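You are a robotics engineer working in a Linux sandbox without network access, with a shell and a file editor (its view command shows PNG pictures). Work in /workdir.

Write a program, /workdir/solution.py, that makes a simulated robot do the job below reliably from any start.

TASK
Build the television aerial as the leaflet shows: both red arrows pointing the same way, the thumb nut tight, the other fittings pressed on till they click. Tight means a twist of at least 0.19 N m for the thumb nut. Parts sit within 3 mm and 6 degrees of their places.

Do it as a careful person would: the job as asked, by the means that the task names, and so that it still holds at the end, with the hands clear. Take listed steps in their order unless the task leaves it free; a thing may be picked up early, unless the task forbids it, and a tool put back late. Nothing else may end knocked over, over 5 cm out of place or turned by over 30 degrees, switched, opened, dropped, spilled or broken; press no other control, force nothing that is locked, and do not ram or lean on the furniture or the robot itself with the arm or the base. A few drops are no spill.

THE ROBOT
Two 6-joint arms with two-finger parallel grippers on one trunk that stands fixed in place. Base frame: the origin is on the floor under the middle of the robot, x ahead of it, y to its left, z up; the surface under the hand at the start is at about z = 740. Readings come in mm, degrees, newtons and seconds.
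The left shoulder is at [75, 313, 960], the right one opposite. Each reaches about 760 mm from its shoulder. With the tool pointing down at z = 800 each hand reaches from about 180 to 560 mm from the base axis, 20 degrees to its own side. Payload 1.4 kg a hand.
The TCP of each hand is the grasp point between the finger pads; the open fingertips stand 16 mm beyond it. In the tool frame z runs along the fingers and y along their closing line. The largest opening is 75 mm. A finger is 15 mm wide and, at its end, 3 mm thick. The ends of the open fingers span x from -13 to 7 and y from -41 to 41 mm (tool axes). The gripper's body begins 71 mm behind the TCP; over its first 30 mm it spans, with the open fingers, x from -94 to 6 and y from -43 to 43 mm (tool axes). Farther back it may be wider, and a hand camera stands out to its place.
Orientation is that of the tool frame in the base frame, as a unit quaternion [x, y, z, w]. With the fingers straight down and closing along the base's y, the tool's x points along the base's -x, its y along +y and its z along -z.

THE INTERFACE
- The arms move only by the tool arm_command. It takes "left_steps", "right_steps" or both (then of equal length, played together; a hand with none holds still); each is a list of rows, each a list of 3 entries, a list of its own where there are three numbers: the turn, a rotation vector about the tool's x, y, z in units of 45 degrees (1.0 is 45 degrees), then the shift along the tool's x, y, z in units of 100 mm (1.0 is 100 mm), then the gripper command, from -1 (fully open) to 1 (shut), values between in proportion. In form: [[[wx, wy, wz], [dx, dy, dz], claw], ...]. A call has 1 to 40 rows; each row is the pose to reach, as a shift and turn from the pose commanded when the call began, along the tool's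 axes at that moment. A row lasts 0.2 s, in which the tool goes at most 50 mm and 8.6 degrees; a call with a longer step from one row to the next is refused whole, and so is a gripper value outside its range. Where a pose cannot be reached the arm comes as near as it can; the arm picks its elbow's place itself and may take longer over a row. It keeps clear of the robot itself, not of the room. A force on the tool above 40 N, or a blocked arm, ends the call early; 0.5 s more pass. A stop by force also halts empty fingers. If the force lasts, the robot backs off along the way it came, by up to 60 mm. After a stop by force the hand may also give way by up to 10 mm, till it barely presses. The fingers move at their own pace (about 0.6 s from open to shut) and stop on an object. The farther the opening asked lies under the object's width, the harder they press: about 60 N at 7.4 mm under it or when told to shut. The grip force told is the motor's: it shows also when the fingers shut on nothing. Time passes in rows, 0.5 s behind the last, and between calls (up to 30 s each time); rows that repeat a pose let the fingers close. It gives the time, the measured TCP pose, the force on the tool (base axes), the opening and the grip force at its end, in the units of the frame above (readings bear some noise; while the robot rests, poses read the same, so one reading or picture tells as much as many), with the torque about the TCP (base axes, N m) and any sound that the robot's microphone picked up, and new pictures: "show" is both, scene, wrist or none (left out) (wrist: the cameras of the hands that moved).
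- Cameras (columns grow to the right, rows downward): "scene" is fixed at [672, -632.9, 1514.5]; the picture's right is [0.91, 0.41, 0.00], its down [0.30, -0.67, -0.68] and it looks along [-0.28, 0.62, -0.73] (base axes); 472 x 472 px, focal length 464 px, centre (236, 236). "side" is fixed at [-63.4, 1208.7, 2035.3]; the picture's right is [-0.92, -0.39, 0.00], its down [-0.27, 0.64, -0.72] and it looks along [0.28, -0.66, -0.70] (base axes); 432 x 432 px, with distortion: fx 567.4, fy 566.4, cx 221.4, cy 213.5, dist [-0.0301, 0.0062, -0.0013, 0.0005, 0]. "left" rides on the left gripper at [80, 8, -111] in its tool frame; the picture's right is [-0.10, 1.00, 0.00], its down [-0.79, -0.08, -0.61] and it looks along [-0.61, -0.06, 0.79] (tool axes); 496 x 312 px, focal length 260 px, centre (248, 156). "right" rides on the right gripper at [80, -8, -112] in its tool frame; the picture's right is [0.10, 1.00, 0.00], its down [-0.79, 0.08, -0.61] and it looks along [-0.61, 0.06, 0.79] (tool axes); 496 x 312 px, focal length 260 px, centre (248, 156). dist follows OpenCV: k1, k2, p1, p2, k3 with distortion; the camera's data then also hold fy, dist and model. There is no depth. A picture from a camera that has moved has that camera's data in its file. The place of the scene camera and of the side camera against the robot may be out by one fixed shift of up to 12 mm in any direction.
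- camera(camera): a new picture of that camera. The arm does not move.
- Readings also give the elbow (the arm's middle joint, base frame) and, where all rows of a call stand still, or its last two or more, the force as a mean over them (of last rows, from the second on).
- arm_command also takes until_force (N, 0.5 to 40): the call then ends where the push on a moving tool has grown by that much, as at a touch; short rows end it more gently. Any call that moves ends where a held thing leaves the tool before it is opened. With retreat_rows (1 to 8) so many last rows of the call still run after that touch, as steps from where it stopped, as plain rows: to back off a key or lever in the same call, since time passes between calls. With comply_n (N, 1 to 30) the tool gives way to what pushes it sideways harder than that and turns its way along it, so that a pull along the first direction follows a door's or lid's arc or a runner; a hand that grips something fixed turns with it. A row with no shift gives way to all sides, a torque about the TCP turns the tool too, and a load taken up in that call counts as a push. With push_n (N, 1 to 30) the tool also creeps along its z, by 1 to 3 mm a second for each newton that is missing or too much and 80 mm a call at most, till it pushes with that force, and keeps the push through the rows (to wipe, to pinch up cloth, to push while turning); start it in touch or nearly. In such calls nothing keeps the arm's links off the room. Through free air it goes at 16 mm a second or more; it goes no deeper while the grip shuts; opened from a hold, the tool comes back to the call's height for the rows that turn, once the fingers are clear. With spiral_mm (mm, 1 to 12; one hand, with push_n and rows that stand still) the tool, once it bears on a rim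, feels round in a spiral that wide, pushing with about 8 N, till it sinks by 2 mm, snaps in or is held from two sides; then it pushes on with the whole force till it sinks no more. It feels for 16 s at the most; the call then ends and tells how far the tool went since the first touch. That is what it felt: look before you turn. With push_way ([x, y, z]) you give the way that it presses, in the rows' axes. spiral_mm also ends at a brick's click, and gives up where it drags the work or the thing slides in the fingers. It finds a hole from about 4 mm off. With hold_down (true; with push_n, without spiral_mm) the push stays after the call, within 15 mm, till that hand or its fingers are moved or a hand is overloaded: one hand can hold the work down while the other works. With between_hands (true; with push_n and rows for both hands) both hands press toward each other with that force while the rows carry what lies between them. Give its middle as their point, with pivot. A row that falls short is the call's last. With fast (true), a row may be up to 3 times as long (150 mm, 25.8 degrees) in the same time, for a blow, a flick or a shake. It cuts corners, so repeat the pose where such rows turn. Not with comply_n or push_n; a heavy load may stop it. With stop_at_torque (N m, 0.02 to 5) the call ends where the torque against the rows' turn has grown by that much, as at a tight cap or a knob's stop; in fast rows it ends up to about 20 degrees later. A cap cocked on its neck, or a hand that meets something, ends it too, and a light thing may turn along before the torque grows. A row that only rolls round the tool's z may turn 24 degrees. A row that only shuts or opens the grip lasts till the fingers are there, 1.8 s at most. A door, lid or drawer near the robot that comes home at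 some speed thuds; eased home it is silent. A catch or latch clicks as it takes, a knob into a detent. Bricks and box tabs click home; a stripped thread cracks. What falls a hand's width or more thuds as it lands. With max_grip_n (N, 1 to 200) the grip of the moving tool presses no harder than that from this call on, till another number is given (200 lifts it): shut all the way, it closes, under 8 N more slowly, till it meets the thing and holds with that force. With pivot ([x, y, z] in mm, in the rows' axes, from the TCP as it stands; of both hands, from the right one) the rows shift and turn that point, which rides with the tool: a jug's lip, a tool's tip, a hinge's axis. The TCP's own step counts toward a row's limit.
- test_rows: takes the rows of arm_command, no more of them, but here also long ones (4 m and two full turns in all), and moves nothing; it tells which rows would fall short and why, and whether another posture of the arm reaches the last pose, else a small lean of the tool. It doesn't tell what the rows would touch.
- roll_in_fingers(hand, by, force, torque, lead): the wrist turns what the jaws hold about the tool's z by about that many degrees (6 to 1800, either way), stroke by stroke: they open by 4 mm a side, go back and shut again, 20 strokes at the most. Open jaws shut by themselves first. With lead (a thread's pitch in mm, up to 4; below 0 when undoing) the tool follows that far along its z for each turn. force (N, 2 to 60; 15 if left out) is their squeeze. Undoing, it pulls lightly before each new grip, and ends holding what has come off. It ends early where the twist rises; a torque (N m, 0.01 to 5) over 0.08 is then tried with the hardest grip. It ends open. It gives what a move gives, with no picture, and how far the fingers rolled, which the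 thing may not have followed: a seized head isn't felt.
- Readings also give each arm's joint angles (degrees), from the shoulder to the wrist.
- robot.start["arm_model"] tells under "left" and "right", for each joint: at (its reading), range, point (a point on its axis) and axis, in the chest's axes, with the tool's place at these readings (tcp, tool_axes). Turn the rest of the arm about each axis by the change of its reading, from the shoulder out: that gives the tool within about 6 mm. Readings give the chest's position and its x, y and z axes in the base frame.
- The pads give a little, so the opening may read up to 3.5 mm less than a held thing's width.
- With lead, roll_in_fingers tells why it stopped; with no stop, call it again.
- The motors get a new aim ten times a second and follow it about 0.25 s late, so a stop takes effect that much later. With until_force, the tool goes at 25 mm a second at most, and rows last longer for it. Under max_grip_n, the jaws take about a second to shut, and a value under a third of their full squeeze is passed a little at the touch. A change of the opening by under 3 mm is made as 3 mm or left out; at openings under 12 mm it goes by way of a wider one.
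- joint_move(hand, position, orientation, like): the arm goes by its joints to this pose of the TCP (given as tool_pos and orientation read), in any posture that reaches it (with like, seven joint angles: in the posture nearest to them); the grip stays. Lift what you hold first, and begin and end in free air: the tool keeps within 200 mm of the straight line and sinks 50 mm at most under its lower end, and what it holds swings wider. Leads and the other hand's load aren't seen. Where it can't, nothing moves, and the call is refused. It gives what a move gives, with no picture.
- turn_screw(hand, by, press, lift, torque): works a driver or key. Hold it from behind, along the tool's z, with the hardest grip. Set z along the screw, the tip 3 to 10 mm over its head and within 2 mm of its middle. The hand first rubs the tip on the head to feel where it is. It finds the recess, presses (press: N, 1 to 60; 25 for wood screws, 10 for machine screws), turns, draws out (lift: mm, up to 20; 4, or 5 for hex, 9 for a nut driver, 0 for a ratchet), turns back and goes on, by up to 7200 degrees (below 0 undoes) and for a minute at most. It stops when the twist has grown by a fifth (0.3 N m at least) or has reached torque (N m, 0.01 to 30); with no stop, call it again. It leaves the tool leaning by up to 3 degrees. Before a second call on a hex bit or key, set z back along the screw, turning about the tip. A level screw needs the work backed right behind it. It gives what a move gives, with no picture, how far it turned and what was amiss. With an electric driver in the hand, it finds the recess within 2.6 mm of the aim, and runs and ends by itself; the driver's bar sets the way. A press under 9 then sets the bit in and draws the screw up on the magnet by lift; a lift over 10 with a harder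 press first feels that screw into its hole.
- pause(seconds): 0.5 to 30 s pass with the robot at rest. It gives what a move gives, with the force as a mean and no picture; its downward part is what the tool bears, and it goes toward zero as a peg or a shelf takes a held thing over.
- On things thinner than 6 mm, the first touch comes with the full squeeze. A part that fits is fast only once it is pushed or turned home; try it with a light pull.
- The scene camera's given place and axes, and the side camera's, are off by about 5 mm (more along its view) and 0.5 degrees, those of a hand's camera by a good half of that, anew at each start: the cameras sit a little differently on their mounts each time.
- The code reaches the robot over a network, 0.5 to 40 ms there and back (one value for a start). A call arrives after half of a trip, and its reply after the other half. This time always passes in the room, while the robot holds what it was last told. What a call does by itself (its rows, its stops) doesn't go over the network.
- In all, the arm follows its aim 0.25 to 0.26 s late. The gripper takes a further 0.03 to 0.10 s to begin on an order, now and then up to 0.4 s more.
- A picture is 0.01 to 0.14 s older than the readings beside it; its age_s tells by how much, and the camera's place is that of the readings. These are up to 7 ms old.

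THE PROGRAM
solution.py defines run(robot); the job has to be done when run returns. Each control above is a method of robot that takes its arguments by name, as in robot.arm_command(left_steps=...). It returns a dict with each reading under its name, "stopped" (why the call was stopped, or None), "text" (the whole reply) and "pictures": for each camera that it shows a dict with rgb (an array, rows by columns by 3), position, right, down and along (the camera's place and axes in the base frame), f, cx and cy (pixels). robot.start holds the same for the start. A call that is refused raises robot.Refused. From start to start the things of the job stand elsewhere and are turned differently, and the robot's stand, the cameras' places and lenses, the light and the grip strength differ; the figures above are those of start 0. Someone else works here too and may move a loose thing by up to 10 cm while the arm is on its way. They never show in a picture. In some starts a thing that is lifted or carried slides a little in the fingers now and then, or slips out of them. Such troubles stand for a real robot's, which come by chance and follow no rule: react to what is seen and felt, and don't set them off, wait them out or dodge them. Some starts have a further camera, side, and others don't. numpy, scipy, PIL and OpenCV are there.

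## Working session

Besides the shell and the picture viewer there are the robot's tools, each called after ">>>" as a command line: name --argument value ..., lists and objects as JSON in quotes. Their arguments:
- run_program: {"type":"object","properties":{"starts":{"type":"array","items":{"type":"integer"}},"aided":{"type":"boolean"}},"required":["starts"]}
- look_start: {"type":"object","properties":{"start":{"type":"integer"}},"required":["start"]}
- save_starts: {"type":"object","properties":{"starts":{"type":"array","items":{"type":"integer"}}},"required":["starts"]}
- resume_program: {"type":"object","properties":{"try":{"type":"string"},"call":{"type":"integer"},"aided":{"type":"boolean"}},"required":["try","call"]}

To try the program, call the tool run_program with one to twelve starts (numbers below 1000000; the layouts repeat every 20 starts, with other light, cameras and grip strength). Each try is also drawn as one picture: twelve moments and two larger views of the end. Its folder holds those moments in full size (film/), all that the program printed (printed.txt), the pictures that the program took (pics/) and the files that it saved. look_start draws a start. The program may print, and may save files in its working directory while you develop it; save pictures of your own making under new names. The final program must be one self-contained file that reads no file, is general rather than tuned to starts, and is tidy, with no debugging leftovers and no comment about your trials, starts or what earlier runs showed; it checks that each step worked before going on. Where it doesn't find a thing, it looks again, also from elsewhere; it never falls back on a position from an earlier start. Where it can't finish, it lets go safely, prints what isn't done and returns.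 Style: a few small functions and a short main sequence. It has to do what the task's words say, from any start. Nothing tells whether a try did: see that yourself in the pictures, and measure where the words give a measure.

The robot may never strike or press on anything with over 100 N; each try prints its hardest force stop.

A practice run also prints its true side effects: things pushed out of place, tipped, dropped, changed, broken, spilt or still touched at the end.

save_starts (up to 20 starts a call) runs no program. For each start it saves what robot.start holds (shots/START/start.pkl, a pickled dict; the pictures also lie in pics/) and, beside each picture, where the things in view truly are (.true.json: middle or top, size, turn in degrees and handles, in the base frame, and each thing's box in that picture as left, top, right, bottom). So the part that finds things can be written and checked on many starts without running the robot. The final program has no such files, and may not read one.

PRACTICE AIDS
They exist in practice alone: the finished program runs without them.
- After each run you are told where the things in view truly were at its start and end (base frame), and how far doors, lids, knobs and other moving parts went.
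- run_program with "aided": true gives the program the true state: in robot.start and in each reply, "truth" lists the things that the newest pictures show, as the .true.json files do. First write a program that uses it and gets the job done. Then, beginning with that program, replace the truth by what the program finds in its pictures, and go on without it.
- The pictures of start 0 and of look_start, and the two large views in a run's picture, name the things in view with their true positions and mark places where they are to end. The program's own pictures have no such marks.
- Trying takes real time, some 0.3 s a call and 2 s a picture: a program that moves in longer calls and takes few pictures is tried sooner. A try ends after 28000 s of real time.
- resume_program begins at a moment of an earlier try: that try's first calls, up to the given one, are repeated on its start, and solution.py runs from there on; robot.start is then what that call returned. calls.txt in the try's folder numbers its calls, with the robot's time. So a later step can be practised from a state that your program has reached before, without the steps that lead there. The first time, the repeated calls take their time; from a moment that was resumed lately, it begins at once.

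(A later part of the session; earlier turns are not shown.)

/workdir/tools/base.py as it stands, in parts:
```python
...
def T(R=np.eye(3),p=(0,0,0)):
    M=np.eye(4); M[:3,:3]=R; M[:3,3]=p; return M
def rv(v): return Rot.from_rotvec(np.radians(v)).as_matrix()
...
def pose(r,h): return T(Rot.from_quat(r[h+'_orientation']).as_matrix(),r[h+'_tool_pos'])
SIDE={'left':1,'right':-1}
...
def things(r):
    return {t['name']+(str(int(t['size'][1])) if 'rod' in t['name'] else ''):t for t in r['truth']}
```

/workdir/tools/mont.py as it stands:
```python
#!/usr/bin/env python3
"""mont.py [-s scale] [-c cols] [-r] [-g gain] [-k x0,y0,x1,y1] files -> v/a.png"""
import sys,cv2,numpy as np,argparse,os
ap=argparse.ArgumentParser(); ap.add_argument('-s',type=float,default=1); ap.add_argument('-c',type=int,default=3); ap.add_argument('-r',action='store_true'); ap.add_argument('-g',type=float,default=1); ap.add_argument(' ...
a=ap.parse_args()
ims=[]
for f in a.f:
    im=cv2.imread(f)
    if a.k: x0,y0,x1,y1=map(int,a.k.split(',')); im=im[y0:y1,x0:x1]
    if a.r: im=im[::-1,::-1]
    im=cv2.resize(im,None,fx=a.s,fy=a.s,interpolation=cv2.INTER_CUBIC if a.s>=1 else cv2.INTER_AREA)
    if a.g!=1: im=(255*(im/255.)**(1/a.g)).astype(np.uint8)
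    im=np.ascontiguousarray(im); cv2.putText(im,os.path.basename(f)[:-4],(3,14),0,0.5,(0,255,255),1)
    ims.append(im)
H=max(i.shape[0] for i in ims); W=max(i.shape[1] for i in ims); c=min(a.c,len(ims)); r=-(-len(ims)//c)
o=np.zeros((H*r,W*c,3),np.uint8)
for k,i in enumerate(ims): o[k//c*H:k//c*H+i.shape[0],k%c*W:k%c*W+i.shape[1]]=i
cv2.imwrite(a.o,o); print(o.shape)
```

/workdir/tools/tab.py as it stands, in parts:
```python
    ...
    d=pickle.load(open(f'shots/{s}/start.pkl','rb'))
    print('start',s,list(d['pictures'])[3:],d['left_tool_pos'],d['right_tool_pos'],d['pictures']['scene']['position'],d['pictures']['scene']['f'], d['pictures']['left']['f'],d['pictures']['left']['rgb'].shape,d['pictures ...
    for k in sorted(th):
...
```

```bash
cd /workdir; python3 - <<'E'
import pickle,cv2,numpy as np
L=pickle.load(open('runs/006_start2/log.pkl','rb'))
F=[r for r in L if r['tag']=='finger']
print([(r['hand'],r[r['hand']+'_width']) for r in F])
ims=[]
for r in [F[0],F[2],F[4],F[6]]:
    im=r['pictures'][r['hand']]['rgb'][:,:,::-1]
    im=cv2.resize(im,None,fx=2,fy=2,interpolation=cv2.INTER_CUBIC); im=(255*(im/255.)**(1/1.8)).astype(np.uint8)
    for x in range(0,496,50): cv2.line(im,(2*x,0),(2*x,8),(0,0,255)); cv2.putText(im,str(x),(2*x,20),0,.4,(0,0,255))
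    for y in range(0,312,50): cv2.line(im,(0,2*y),(8,2*y),(0,0,255)); cv2.putText(im,str(y),(10,2*y),0,.4,(0,0,255))
    ims.append(im)
cv2.imwrite('v/a.png',np.vstack([np.hstack(ims[:2]),np.hstack(ims[2:])]))
import sys; sys.path.insert(0,'tools')
from base import *
np.set_printoptions(precision=3,suppress=True)
for s in (2,4,12):
  L=pickle.load(open(f'runs/006_start{s}/log.pkl','rb'))
  for r in (L[0],L[10],L[30],L[40]):
    h=r['hand']; c=r['pictures'][h]; C=T(np.c_[c['right'],c['down'],c['along']],c['position']); X=np.linalg.inv(pose(r,h))@C
    print(h,X[:3,3],X[:3,:3].T.ravel())
E
```

```text
[('left', 74.9), ('left', 56.2), ('left', 37.8), ('left', 19.1), ('left', 0.0), ('left', 74.9), ('right', 74.9), ('right', 56.2), ('right', 37.8), ('right', 19.1), ('right', 0.0), ('right', 74.9)]
left [  79.614    7.429 -111.442] [-0.098  0.995 -0.    -0.787 -0.078 -0.612 -0.609 -0.06   0.791]
left [  80.046    6.755 -111.631] [-0.096  0.995 -0.001 -0.787 -0.077 -0.611 -0.609 -0.058  0.791]
right [  80.293   -8.406 -111.501] [ 0.098  0.995 -0.001 -0.787  0.077 -0.612 -0.609  0.061  0.791]
right [  79.512   -8.125 -111.701] [ 0.099  0.995  0.001 -0.788  0.079 -0.611 -0.608  0.06   0.792]
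left [  80.235    7.402 -111.773] [-0.098  0.995  0.001 -0.788 -0.077 -0.611 -0.608 -0.061  0.792]
left [  80.836    8.263 -111.73 ] [-0.098  0.995  0.003 -0.787 -0.075 -0.612 -0.609 -0.062  0.791]
right [  80.422   -8.186 -111.227] [ 0.098  0.995  0.001 -0.788  0.078 -0.611 -0.608  0.059  0.792]
right [  79.673   -7.466 -111.362] [ 0.098  0.995 -0.002 -0.788  0.077 -0.611 -0.608  0.061  0.792]
left [  80.629    8.308 -111.516] [-0.095  0.995  0.001 -0.787 -0.075 -0.612 -0.609 -0.059  0.791]
left [  80.835    7.667 -111.606] [-0.098  0.995 -0.    -0.787 -0.077 -0.613 -0.61  -0.06   0.79 ]
right [  80.113   -7.517 -111.184] [ 0.099  0.995  0.    -0.788  0.079 -0.611 -0.608  0.06   0.792]
right [  79.724   -8.007 -111.14 ] [ 0.099  0.995 -0.001 -0.786  0.077 -0.613 -0.61   0.061  0.79 ]
```

View /workdir/v/a.png

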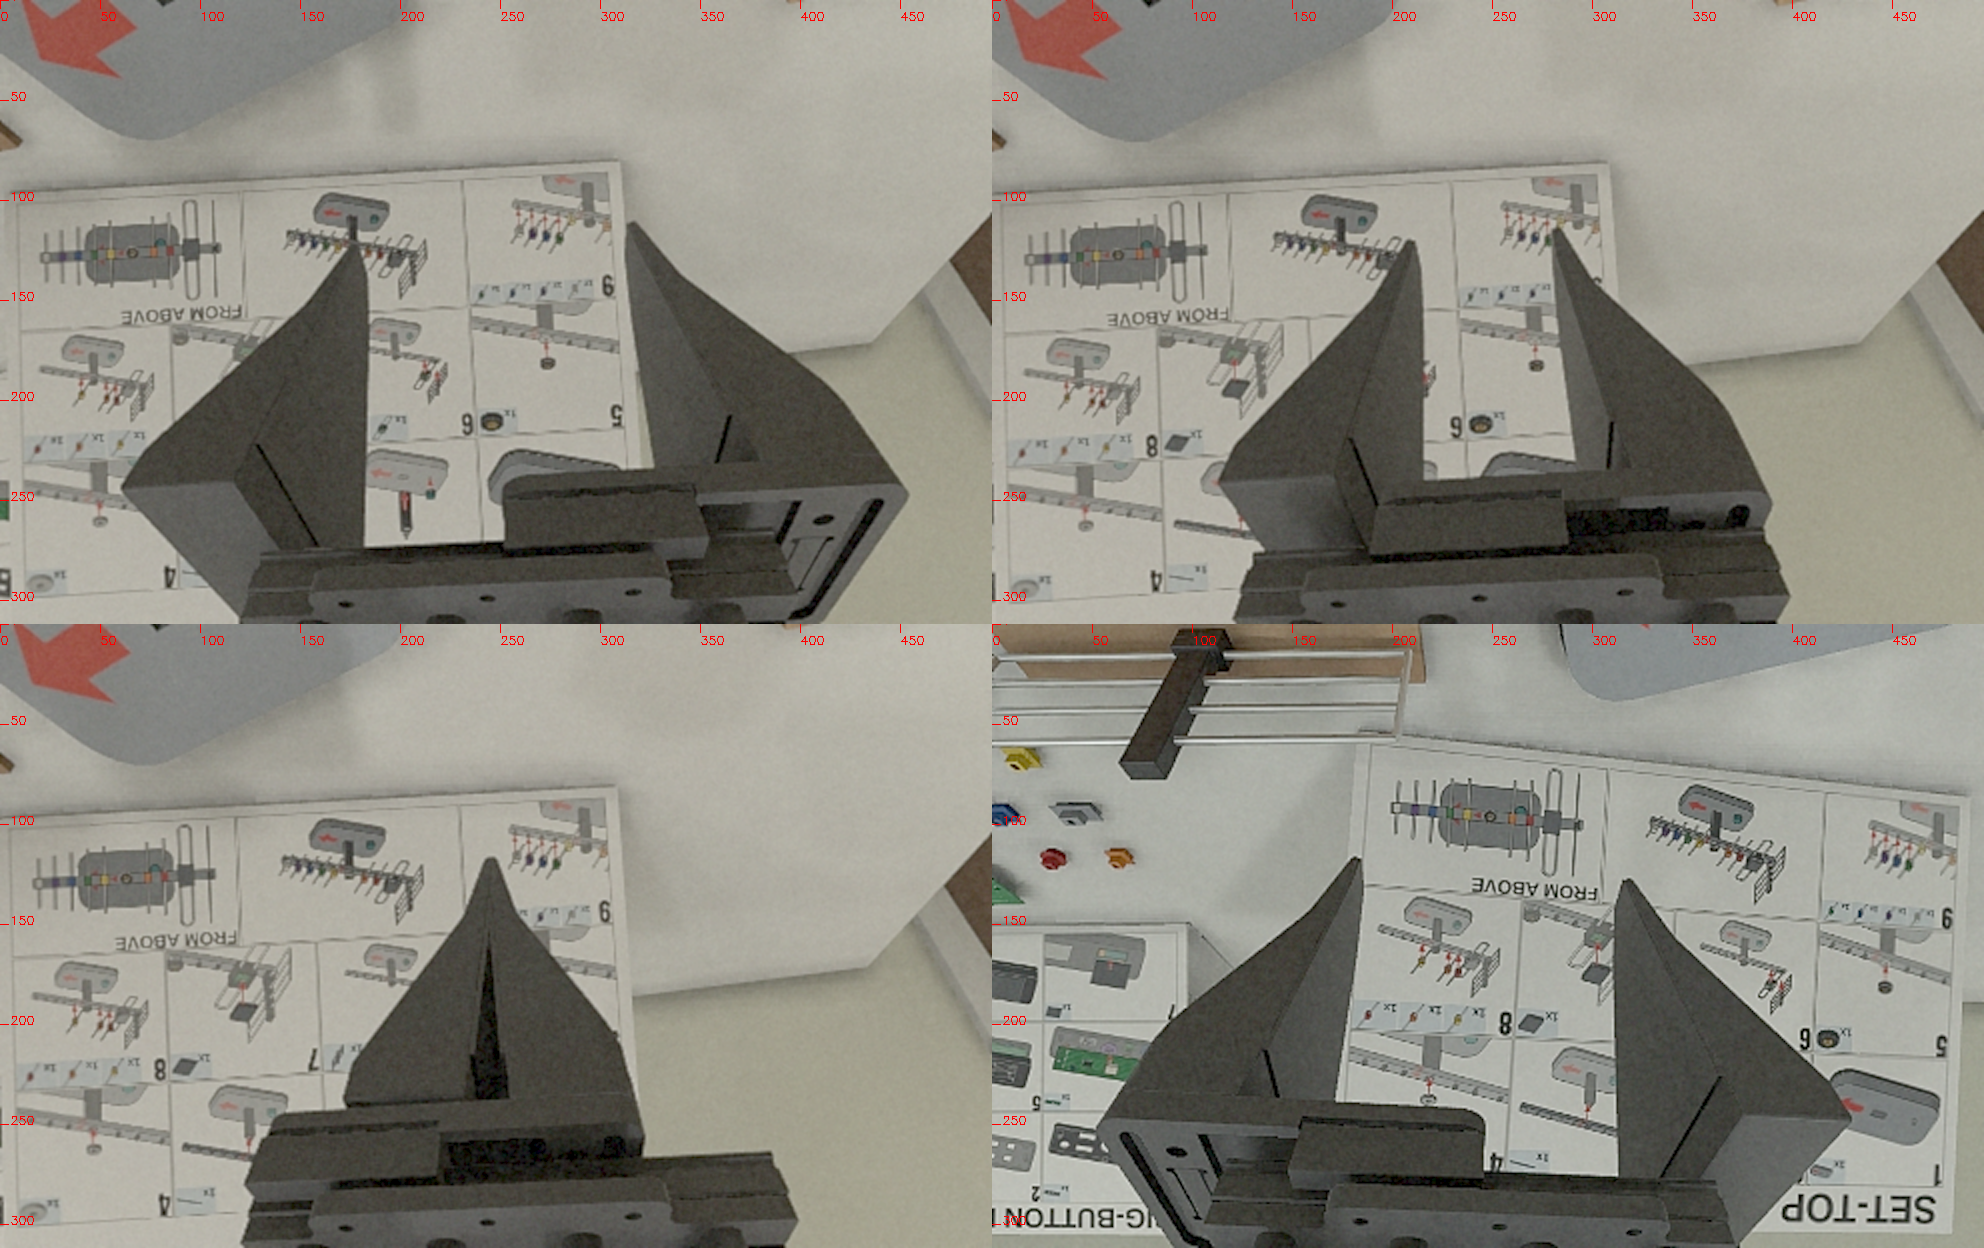

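```bash
cd /workdir; cat > tools/ortho.py <<'E'
from base import *
def camT(c): return T(np.c_[c['right'],c['down'],c['along']],c['position'])
def ortho(c,C,O,x0,x1,y0,y1,z,s=4,g=1.5,grid=10):
    X,Y=np.meshgrid(np.arange(x0,x1,1/s)+.5/s,np.arange(y1,y0,-1/s)-.5/s)
    P=np.stack([X,Y,X*0+z,X*0+1],-1)@(np.linalg.inv(C)@O).T
    u=c['cx']-.5+c['f']*P[...,0]/P[...,2]; v=c['cy']-.5+c['f']*P[...,1]/P[...,2]
    im=cv2.remap(np.ascontiguousarray(c['rgb'][:,:,::-1]),u.astype('f4'),v.astype('f4'),cv2.INTER_CUBIC)
    im=(255*(im/255.)**(1/g)).astype(np.uint8)
    for x in range(int(np.ceil(x0/grid))*grid,int(x1),grid):
        for y in range(int(np.ceil(y0/grid))*grid,int(y1),grid):
            cv2.circle(im,(int((x-x0)*s),int((y1-y)*s)),2 if x%50==0 and y%50==0 else 0,(0,255,255) if x or y else (255,0,0),-1)
    return im
E
cd tools; python3 - <<'E'
from ortho import *
L=pickle.load(open('../runs/005_start4/log.pkl','rb'))
th=things(pickle.load(open('../runs/006_start4/log.pkl','rb'))[8]); 
def O(x,y,yaw): return T(rv([0,0,yaw]),[x,y,740])
a=ortho(L[0]['pictures']['left'],camT(L[0]['pictures']['left']),O(387,46,-133),-120,120,-80,80,28)
b=ortho(L[11]['pictures']['right'],camT(L[11]['pictures']['right']),O(387,46,-133),-120,120,-80,80,28)
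c=ortho(L[2]['pictures']['left'],camT(L[2]['pictures']['left']),O(222,107,-89),-240,240,-30,30,12)
d=ortho(L[4]['pictures']['left'],camT(L[4]['pictures']['left']),O(222,107,-89),-240,240,-30,30,12)
e=ortho(L[12]['pictures']['right'],camT(L[12]['pictures']['right']),O(222,107,-89),-240,240,-30,30,12)
cv2.imwrite('../v/a.png',np.vstack([np.hstack([a,b]),c,d,e]))
E
```

```text
(no output)
```

View /workdir/v/a.png

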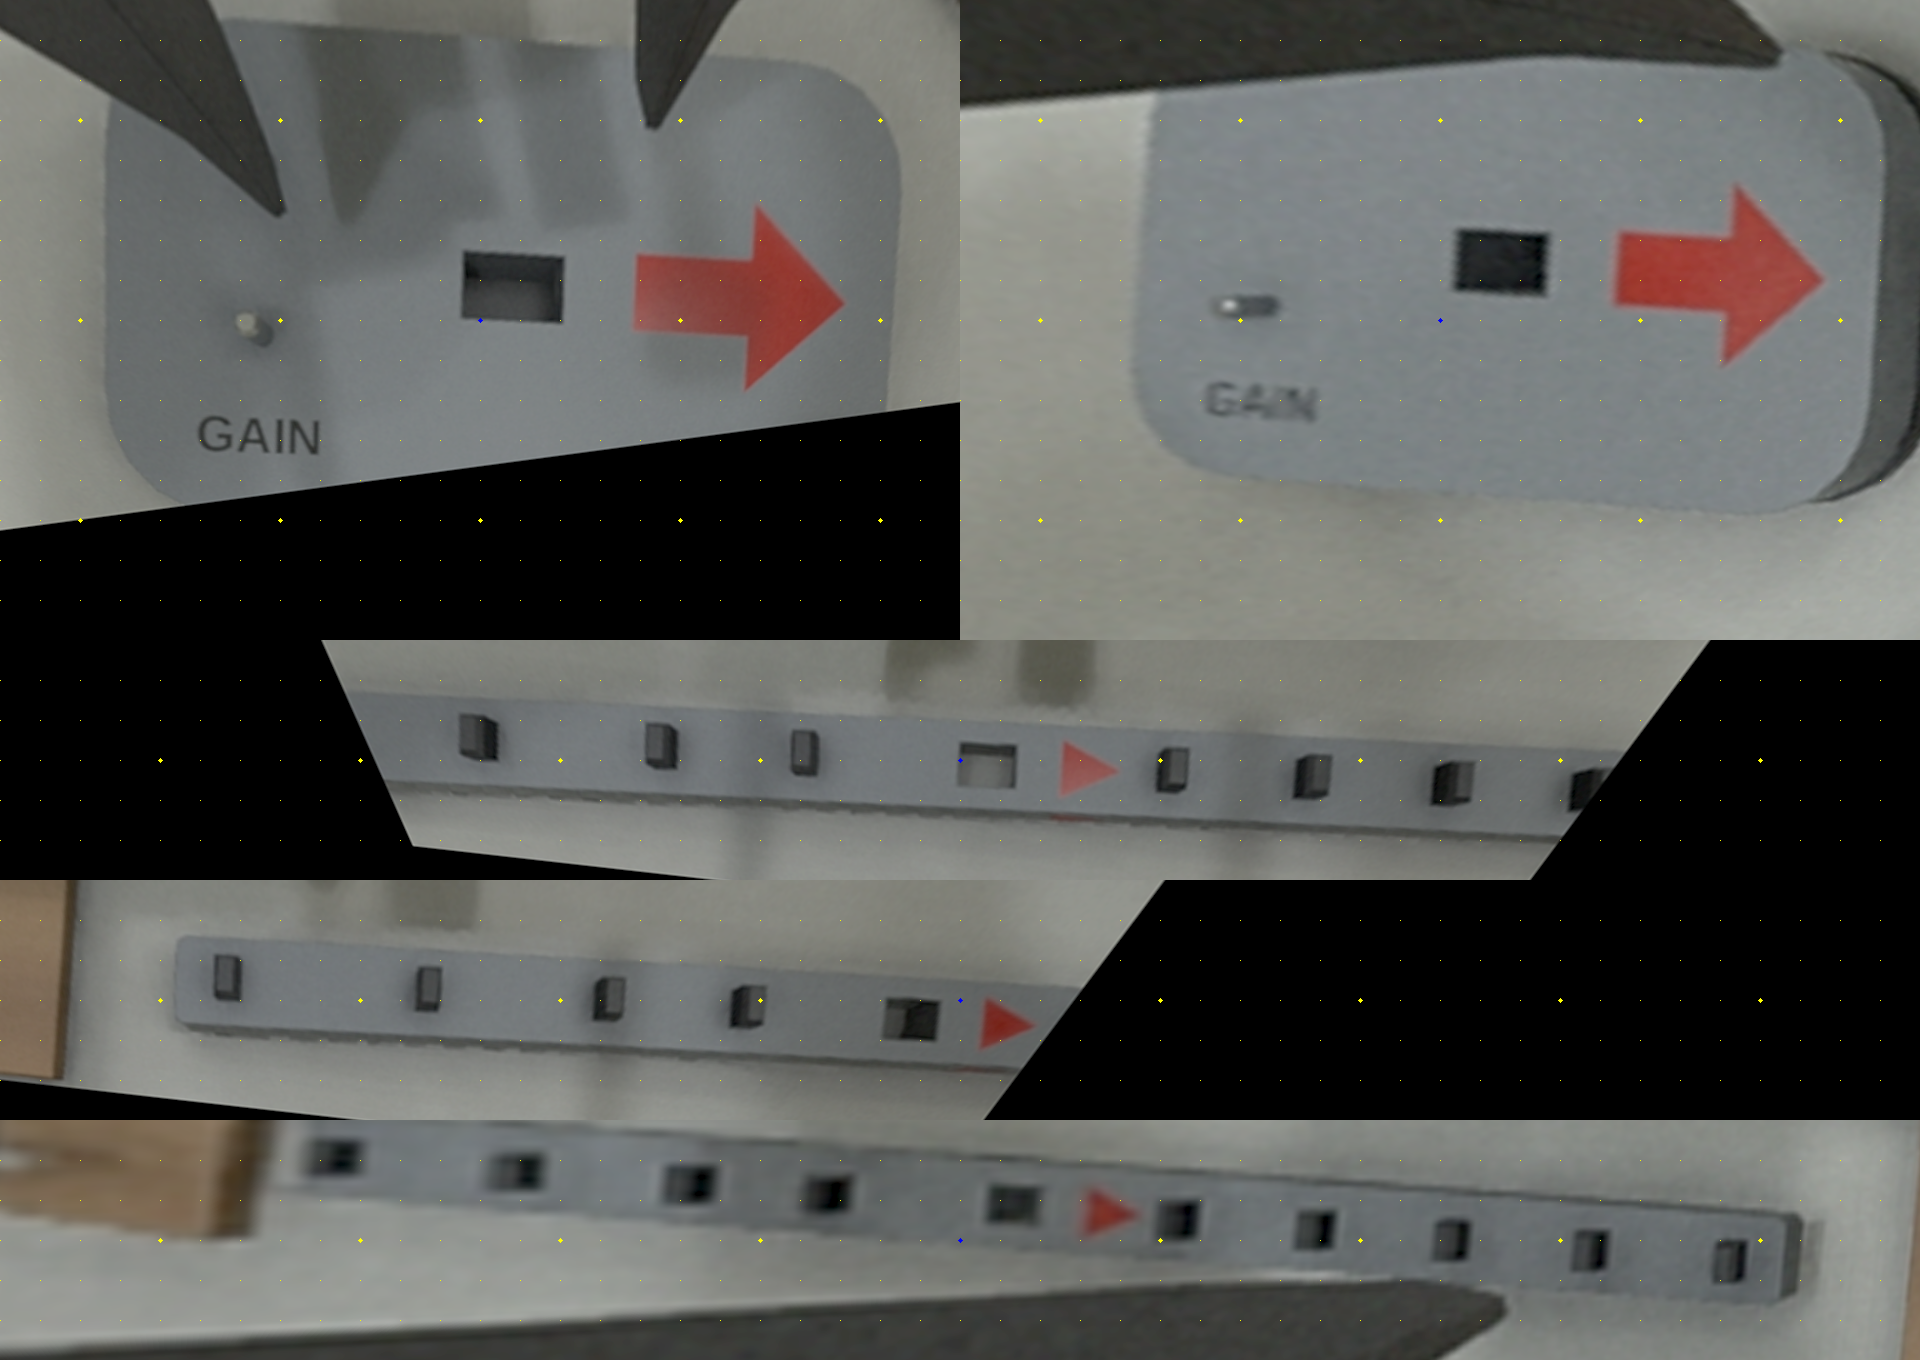

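```bash
cd /workdir; cat > tools/vis.py <<'E'
from base import *
def unit(v): v=np.asarray(v,float); return v/np.linalg.norm(v,axis=-1,keepdims=True)
def apply(M,p): return np.asarray(p,float)@M[:3,:3].T+M[:3,3]
def inv(M): return T(M[:3,:3].T,-M[:3,:3].T@M[:3,3])
def step(v): return T(Rot.from_rotvec(v[3:]).as_matrix(),v[:3])
def gap(M): return np.r_[M[:3,3],Rot.from_matrix(M[:3,:3]).as_rotvec()]
def rect(a,b,z,x=0,y=0,r=0):
    if not r: return np.array([[x+i*a/2,y+j*b/2,z] for i,j in ((1,1),(-1,1),(-1,-1),(1,-1))])
    n=9 if r>8 else 4
    return np.array([[x+i*(a/2-r)+r*np.cos(t),y+j*(b/2-r)+r*np.sin(t),z] for k,(i,j) in enumerate(((1,1),(-1,1),(-1,-1),(1,-1))) for t in (k+np.linspace(0,1,n))*np.pi/2])
def ring(d,z,x=0,y=0):
    t=np.linspace(0,2*np.pi,32 if d>12 else 16,endpoint=False)
    return np.c_[x+d/2*np.cos(t),y+d/2*np.sin(t),z+0*t]
class Shape:
    def __init__(s): s.solids=[]; s.corners=[]; s.E=np.zeros((0,13))
    def loft(s,*rings,skip=(),see=True):
        V=np.array(rings,float); W=np.roll(V,-1,1); mid=V.mean((0,1))
        N=unit(np.cross(W[1:]-V[:-1],V[1:]-W[:-1])); C=(V[1:]+V[:-1]+W[1:]+W[:-1])/4
        N*=np.sign(((C-mid)*N).sum(-1))[...,None]
        caps=[unit(np.cross(R-R.mean(0),np.roll(R,-1,0)-R.mean(0)).sum(0)) for R in (V[0],V[-1])]
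        caps=[n*np.sign(n@(R[0]-mid)) for n,R in zip(caps,(V[0],V[-1]))]
        A=np.r_[N.reshape(-1,3),caps]
        s.solids.append(np.c_[A,-(V.reshape(-1,3)@A.T).max(0)]); s.corners.append(V.reshape(-1,3))
        if not see: return s
        M=np.concatenate([[N[0]*0+caps[0]],N,[N[0]*0+caps[1]]])
        for k in range(len(V)):
            if k not in skip: s.add(V[k],W[k],M[k],M[k+1])
        for k in range(len(N)): s.add(V[k],V[k+1],N[k],np.roll(N[k],1,0))
        return s
    def add(s,a,b,n1,n2,sharp=None):
        s.E=np.r_[s.E,np.c_[a,b,n1,n2,((n1*n2).sum(1)<.8) if sharp is None else np.full(len(a),sharp)]]
    def mark(s,R,n=(0,0,1)):
        R=np.array(R,float); N=R*0+n; s.add(R,np.roll(R,-1,0),N,N,1); return s
    def box(s,a,b,z0,z1,x=0,y=0,r=0,**k): return s.loft(rect(a,b,z0,x,y,r),rect(a,b,z1,x,y,r),**k)
    def disc(s,d,z0,z1,x=0,y=0,**k): return s.loft(ring(d,z0,x,y),ring(d,z1,x,y),**k)
    def bar(s,d,a,b,**k):
        a,b=np.array(a,float),np.array(b,float); z=unit(b-a); x=unit(np.cross(z,[.3,.5,.8])); R=ring(d,0)[:,:2]@[x,np.cross(z,x)]
        return s.loft(R+a,R+b,**k)
def hidden(solids,eye,P,grow):
    out=np.zeros(len(P),bool)
    for S in solids:
        a=S[:,:3]@eye+S[:,3]-grow; b=P@S[:,:3].T+S[:,3]-grow
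        k=np.flatnonzero(~((a>0)&(b>0)).any(1))
        if len(k):
            b=b[k]; t=a/(a-b+1e-12)
            out[k]|=np.where(a>0,t,0).max(1)<np.where(b>0,t,1).min(1)
    return out
class View:
    def __init__(s,c):
        s.rgb=c['rgb']; s.img=cv2.GaussianBlur(c['rgb'].astype('f4'),(0,0),.6); s.f=c['f']; s.c=np.array([c['cx'],c['cy']])-.5
        s.read=T(Rot.from_matrix(np.c_[c['right'],c['down'],c['along']]).as_matrix(),c['position']); s.size=np.array(c['rgb'].shape[1::-1]); s.blocks=[]
    def px(s,P): return s.c+s.f*P[...,:2]/np.maximum(P[...,2:],1)
    def at(s,uv,img=None):
        return cv2.remap(s.img if img is None else img,uv.astype('f4'),None,cv2.INTER_LINEAR,borderMode=cv2.BORDER_REPLICATE)
    def samples(s,shape,X,blocks=(),pitch=3):
        E=shape.E; eye=inv(X)[:3,3]; d=unit(eye-(E[:,:3]+E[:,3:6])/2)
        f1,f2=(d*E[:,6:9]).sum(1),(d*E[:,9:12]).sum(1)
        k=np.flatnonzero(np.where(E[:,12]>0,np.maximum(f1,f2)>.03,(f1>0)!=(f2>0)))
        L=np.linalg.norm(E[k,3:6]-E[k,:3],axis=1)*s.f/np.maximum(np.linalg.norm(eye-(E[k,:3]+E[k,3:6])/2,axis=1),100)
        ends=np.cumsum(L); at=np.arange(pitch/2,ends[-1] if len(k) else 0,pitch); j=np.searchsorted(ends,at)
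        t=np.clip(1-(ends[j]-at)/L[j],np.minimum(1.2/L[j],.5),np.maximum(1-1.2/L[j],.5)); e=k[j]
        P=E[e,:3]+t[:,None]*(E[e,3:6]-E[e,:3]); Q=apply(X,P); uv=s.px(Q); D=unit(E[e,3:6]-E[e,:3])
        tan=s.px(Q+D@X[:3,:3].T)-uv
        ok=(Q[:,2]>20)&(uv>3).all(1)&(uv<s.size-4).all(1)&(np.linalg.norm(tan,axis=1)*Q[:,2]/s.f>.25)
        ok[ok]=~hidden(shape.solids,eye,P[ok],-.15)
        for other,Y,grow in list(blocks)+s.blocks:
            Z=inv(Y); ok[ok]=~hidden(other.solids,Z[:3,3],apply(Z,Q[ok]),grow)
        return P[ok],unit(tan[ok])[:,::-1]*[1,-1],e[ok],t[ok]
    def edges(s,uv,n,span):
        o=np.arange(-span-1,span+1.01,.5); tan=n[:,::-1]*[1,-1]
        prof=sum(s.at(uv[:,None]+n[:,None]*o[:,None]+k*tan[:,None]) for k in (-1.2,0,1.2))/3
        g=prof[:,2:]-prof[:,:-2]; grey=g.mean(-1)
        G=np.sqrt(grey**2+2*((g-grey[...,None])**2).mean(-1))/(1.2+prof[:,1:-1].mean(-1)/80)
        a,b,c=G[:,:-2],G[:,1:-1],G[:,2:]
        peak=(b>a)&(b>=c)
        off=o[2:-2]+.25*np.clip((a-c)/np.minimum(a-2*b+c,-1e-6),-1,1)
        return off,peak*b**3/(b**3+1.6**3)*(.6+.4*b/(b.max(1,keepdims=True)+1e-6))
    def jac(s,X,P,n):
        Q=apply(X,P); z=Q[:,2:]
        g=np.c_[n,-(n*Q[:,:2]).sum(1)/z[:,0]]*s.f/z@X[:3,:3]
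        return np.c_[g,np.cross(P,g)]
    def fit(s,shape,X0,prior,blocks=(),spans=(6,3,2),start=None):
        X=X0 if start is None else start
        for span in spans:
            P,n,e,t=s.samples(shape,X,blocks)
            if len(P)<8: return X0,np.zeros((6,6)),0,0
            uv=s.px(apply(X,P)); off,w=s.edges(uv,n,span+1)
            for sig in (span*.5,span*.35,span*.25,span*.25):
                d=off-((s.px(apply(X,P))-uv)*n).sum(1)[:,None]
                k=w*np.exp(-.5*(d/sig)**2); tot=k.sum(1); wt=tot/(tot+.15); r=(k*d).sum(1)/(tot+1e-9)
                J=s.jac(X,P,n); H=J.T@(J*wt[:,None])/sig**2/2
                X=X@step(np.linalg.solve(H+prior,J.T@(wt*r)/sig**2/2-prior@gap(inv(X0)@X)))
        s.last=(P,n,e,t,s.px(apply(X,P))+n*r[:,None],wt)
        return X,H,float((w*np.exp(-.5*(d/.7)**2)).max(1).mean()),len(P)
def draw(view,items,scale=3,g=1.5):
    im=cv2.resize(np.ascontiguousarray(view.rgb[:,:,::-1]),None,fx=scale,fy=scale,interpolation=cv2.INTER_CUBIC); im=(255*(im/255.)**(1/g)).astype(np.uint8)
    for i,(shape,X,*col) in enumerate(items):
        P=view.samples(shape,X,pitch=2)[0]
        for u in (view.px(apply(X,P))+.5)*scale-.5: cv2.circle(im,tuple(int(round(a)) for a in u),0,col[0] if col else (0,255,255),-1)
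    return im
def mount(h):
    s=SIDE[h]; return T(Rot.from_matrix(np.array([[-.098*s,.995,0],[-.7875,-.0775*s,-.6113],[-.6084,-.0599*s,.7914]]).T).as_matrix(),[80.2,7.9*s,-111.5])
E
cd tools; python3 - <<'E'
from vis import *
np.set_printoptions(precision=1,suppress=True)
# mean start picture: fingers at the nominal mount
for h in SIDE:
    ims=[pickle.load(open(f'../shots/{s}/start.pkl','rb'))['pictures'][h]['rgb'].astype(float) for s in range(20)]
    m=np.median(ims,0); cv2.imwrite(f'../v/mean_{h}.png',m[:,:,::-1])
C=mount('left')
def ray(u): return C[:3,:3]@[(u[0]-248)/259.5,(u[1]-156)/259.5,1]
def tri(obs,side):
    A=[];b=[]
    for w,u in obs:
        d=unit(ray(np.array(u)/2)); Pm=np.eye(3)-np.outer(d,d); A.append(Pm); b.append(Pm@(C[:3,3]-[0,side*w/2,0]))
    return np.linalg.lstsq(np.vstack(A),np.hstack(b),rcond=None)[0]
for n,o,s in [('A tip',[(74.9,(353,242)),(37.8,(418,240)),(0,(488,233))],-1),('A inner bend',[(74.9,(368,285)),(37.8,(429,280))],-1),('A obend',[(74.9,(310,305)),(37.8,(385,300)),(0,(467,291))],-1),
 ('A outer',[(74.9,(148,450)),(37.8,(248,440)),(0,(356,435))],-1),('A corner',[(74.9,(121,489)),(37.8,(227,481)),(0,(343,472))],-1),('A incorner',[(74.9,(236,485)),(37.8,(343,475))],-1),
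 ('B tip',[(74.9,(632,222)),(37.8,(565,229)),(0,(493,233))],1),('B obend',[(74.9,(680,273)),(37.8,(602,280)),(0,(517,290))],1),('B outer',[(74.9,(830,385)),(37.8,(734,398)),(0,(623,410))],1),('B corner',[(74.9,(908,494)),(37.8,(780,505)),(0,(645,514))],1),('B c2',[(74.9,(873,462)),(37.8,(754,470)),(0,(633,475))],1),('rack',[(74.9,(505,497)),(37.8,(384,505)),(0,(265,510))],1)]:
    print(n,tri(o,s))
E
cd ..; tools/mont.py -s 1.5 -c 2 -g 1.6 v/mean_left.png v/mean_right.png
```

```text
A tip [11.6 -1.2 13.3]
A inner bend [-4.5 -1.6 16.8]
A obend [ 11.3  -5.8 -13.5]
A outer [ 11.7 -23.1 -53.8]
A corner [ 11.5 -23.7 -61.5]
A incorner [  8.1  -6.  -59.6]
B tip [11.   0.5 13.3]
B obend [ 10.7   6.2 -12.5]
B outer [  6.4  24.3 -46.3]
B corner [  8.4  23.  -69. ]
B c2 [  5.9  23.  -61.2]
rack [ 10.3 -35.1 -66.6]
(468, 1488, 3)[ WARN:0@0.884] global loadsave.cpp:1063 imwrite_ Unsupported depth image for selected encoder is fallbacked to CV_8U.
```

View /workdir/v/a.png

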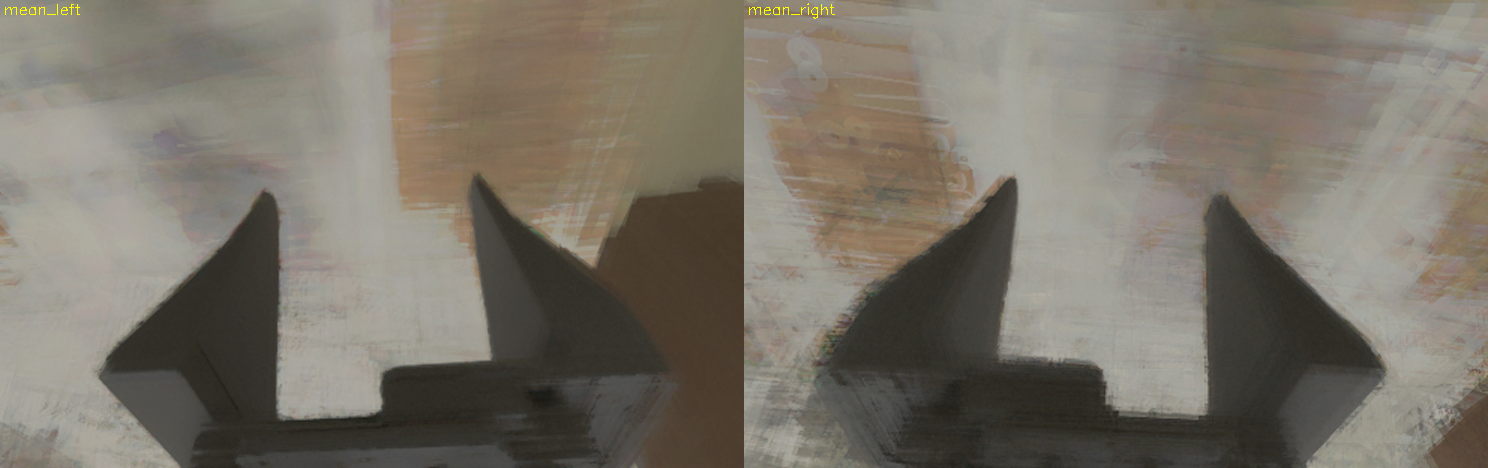

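```bash
cd /workdir/tools; cat > cal.py <<'E'
from vis import *
def calibrate(build,theta,obs,sig=2.,iters=6,spans=(3,2),fixed=(),verbose=True):
    """obs: dicts view, X (object to camera), X0, prior, arg (for build), optional group (shared pose), blocks."""
    names=[k for k in theta if k not in fixed]; t0=dict(theta)
    for it in range(iters):
        cache={}
        def shapes(arg):
            if arg not in cache:
                cache[arg]=[build(theta,arg)]+[build({**theta,k:theta[k]+.02},arg) for k in names]
            return cache[arg]
        n=len(names); A=np.eye(n)/sig**2; b=-np.array([theta[k]-t0[k] for k in names])/sig**2; groups={}; rs=[]
        for i,o in enumerate(obs):
            S=shapes(o.get('arg')); v=o['view']; X=o['X']
            P,nn,e,t=v.samples(S[0],X,o.get('blocks',()))
            if len(P)<10: continue
            span=max(2,spans[0]-it*(spans[0]-spans[1])/max(1,iters-2))
            uv=v.px(apply(X,P)); off,w=v.edges(uv,nn,span+1); sg=span*.3
            k=w*np.exp(-.5*(off/sg)**2); tot=k.sum(1); wt=tot/(tot+.15); r=(k*off).sum(1)/(tot+1e-9)
            J=v.jac(X,P,nn); Jt=np.array([((s.E[e,:3]+t[:,None]*(s.E[e,3:6]-s.E[e,:3])-P)*J[:,:3]).sum(1)/.02 for s in S[1:]]).T
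            W=wt/.5
            g=groups.setdefault(o.get('group',i),dict(H=o['prior'].copy(),b=-o['prior']@gap(inv(o['X0'])@X),B=np.zeros((6,n)),obs=[]))
            g['H']+=J.T@(J*W[:,None]); g['b']+=J.T@(W*r); g['B']+=J.T@(Jt*W[:,None]); g['obs'].append(o)
            A+=Jt.T@(Jt*W[:,None]); b+=Jt.T@(W*r); rs.append((np.sqrt((wt*r*r).sum()/wt.sum()),wt.mean())); o['q']=rs[-1]
        for g in groups.values():
            K=np.linalg.solve(g['H'],g['B']); A-=g['B'].T@K; b-=K.T@g['b']
        d=np.linalg.solve(A,b)*1.2
        for k,x in zip(names,d): theta[k]+=x
        for g in groups.values():
            dx=np.linalg.solve(g['H'],g['b']-g['B']@d)
            for o in g['obs']: o['X']=o['X']@step(dx)
    if verbose: print('rms,weight',np.mean(rs,0).round(3),' '.join(f'{k}={theta[k]:.2f}±{s:.2f}' for k,s in zip(names,np.sqrt(np.diag(np.linalg.inv(A))))))
    return theta
def pri(*s): s=np.array(s,float); s[3:]=np.radians(s[3:]); return np.diag(1/s**2)
E
cat > fing.py <<'E'
from cal import *
def fingers(p,w):
    S=Shape()
    for s in (1,-1):
        def R(xa,xb,t,z,i=0): return np.array([[xb,s*(w/2+i),z],[xb,s*(w/2+t),z],[xa,s*(w/2+t),z],[xa,s*(w/2+i),z]])
        S.loft(R(p['xa'],p['xb'],p['t0'],p['z0'],p['i0']),R(p['x1'],p['xb'],p['t1'],p['z1'],p['i1']),skip=(1,))
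        S.loft(R(p['x1'],p['xb'],p['t1'],p['z1'],p['i1']),R(p['x2'],p['xb'],p['t2'],-44,p['i2']),skip=(0,1))
    return S
if __name__=='__main__':
    np.set_printoptions(precision=2,suppress=True)
    p=dict(xa=-7.5,xb=7,t0=1.5,z0=16,x1=-30,t1=6,z1=-10,x2=-60,t2=20.5,i0=0,i1=0,i2=0)
    obs=[]
    for s in range(20):
        d=pickle.load(open(f'../shots/{s}/start.pkl','rb'))
        for h in SIDE: obs.append(dict(view=View(d['pictures'][h]),arg=75.,h=h,group=(s,h)))
    for s in (2,4,12):
        for r in pickle.load(open(f'../runs/006_start{s}/log.pkl','rb')):
            if r['tag']=='finger': obs.append(dict(view=View(r['pictures'][r['hand']]),arg=float(r[r['hand']+'_width']),h=r['hand'],group=(s,r['hand'])))
    for o in obs:
        o['X0']=inv(mount(o['h'])); o['prior']=pri(3,3,3,.3,.3,.3)
    first={}
    for o in obs:
        if o['group'] not in first: first[o['group']]=o['view'].fit(fingers(p,o['arg']),o['X0'],o['prior'],spans=(12,8,5,3))[0]
        o['X']=first[o['group']]
    calibrate(fingers,p,obs,sig=5,iters=14,spans=(5,2))
    G=np.array([gap(mount(o['h'])@o['X']) for o in obs[:40]]); G[:,3:]*=57.3
    print(G[::2].mean(0),G[1::2].mean(0),G.std(0)); print(np.array([o['q'] for o in obs]).T)
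    ims=[draw(o['view'],[(fingers(p,o['arg']),o['X'])],2)[150:560] for o in (obs[40],obs[42],obs[43],obs[47])]
    cv2.imwrite('../v/a.png',np.vstack([np.hstack(ims[:2]),np.hstack(ims[2:])]))
E
time python3 fing.py
```

```text
rms,weight [0.29 0.75] xa=-5.29±0.48 xb=6.22±0.47 t0=2.59±0.03 z0=15.05±0.47 x1=-28.98±0.48 t1=7.18±0.04 z1=-11.07±0.48 x2=-58.47±0.63 t2=20.95±0.20 i0=-0.19±0.02 i1=0.82±0.01 i2=2.89±0.04
[ 0.34 -0.01 -0.4  -0.03 -0.04  0.1 ] [-0.27 -0.05  0.34  0.04 -0.11 -0.01] [3.01 1.67 3.75 0.17 0.19 0.19]
[[0.37 0.27 0.3  0.26 0.25 0.29 0.21 0.28 0.26 0.3  0.23 0.21 0.24 0.25
  0.23 0.3  0.19 0.33 0.28 0.25 0.22 0.2  0.22 0.3  0.26 0.24 0.25 0.23
  0.27 0.23 0.19 0.24 0.2  0.24 0.25 0.27 0.23 0.21 0.21 0.23 0.26 0.36
  0.36 0.31 0.65 0.27 0.21 0.29 0.32 0.29 0.45 0.22 0.25 0.25 0.29 0.37
  0.8  0.27 0.26 0.25 0.25 0.33 0.67 0.23 0.31 0.28 0.28 0.38 0.7  0.32
  0.21 0.22 0.24 0.38 0.58 0.22]
 [0.69 0.77 0.81 0.8  0.8  0.79 0.8  0.81 0.77 0.78 0.8  0.81 0.79 0.77
  0.74 0.76 0.8  0.77 0.73 0.81 0.78 0.8  0.8  0.8  0.8  0.8  0.73 0.81
  0.78 0.8  0.82 0.8  0.82 0.81 0.78 0.82 0.78 0.81 0.79 0.82 0.74 0.76
  0.75 0.77 0.36 0.75 0.82 0.81 0.79 0.79 0.46 0.81 0.75 0.78 0.75 0.75
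  0.23 0.75 0.76 0.79 0.77 0.77 0.37 0.79 0.76 0.79 0.78 0.77 0.32 0.74
  0.79 0.81 0.78 0.75 0.3  0.79]]
real	0m11.583s
user	0m9.427s
sys	0m0.433s
```

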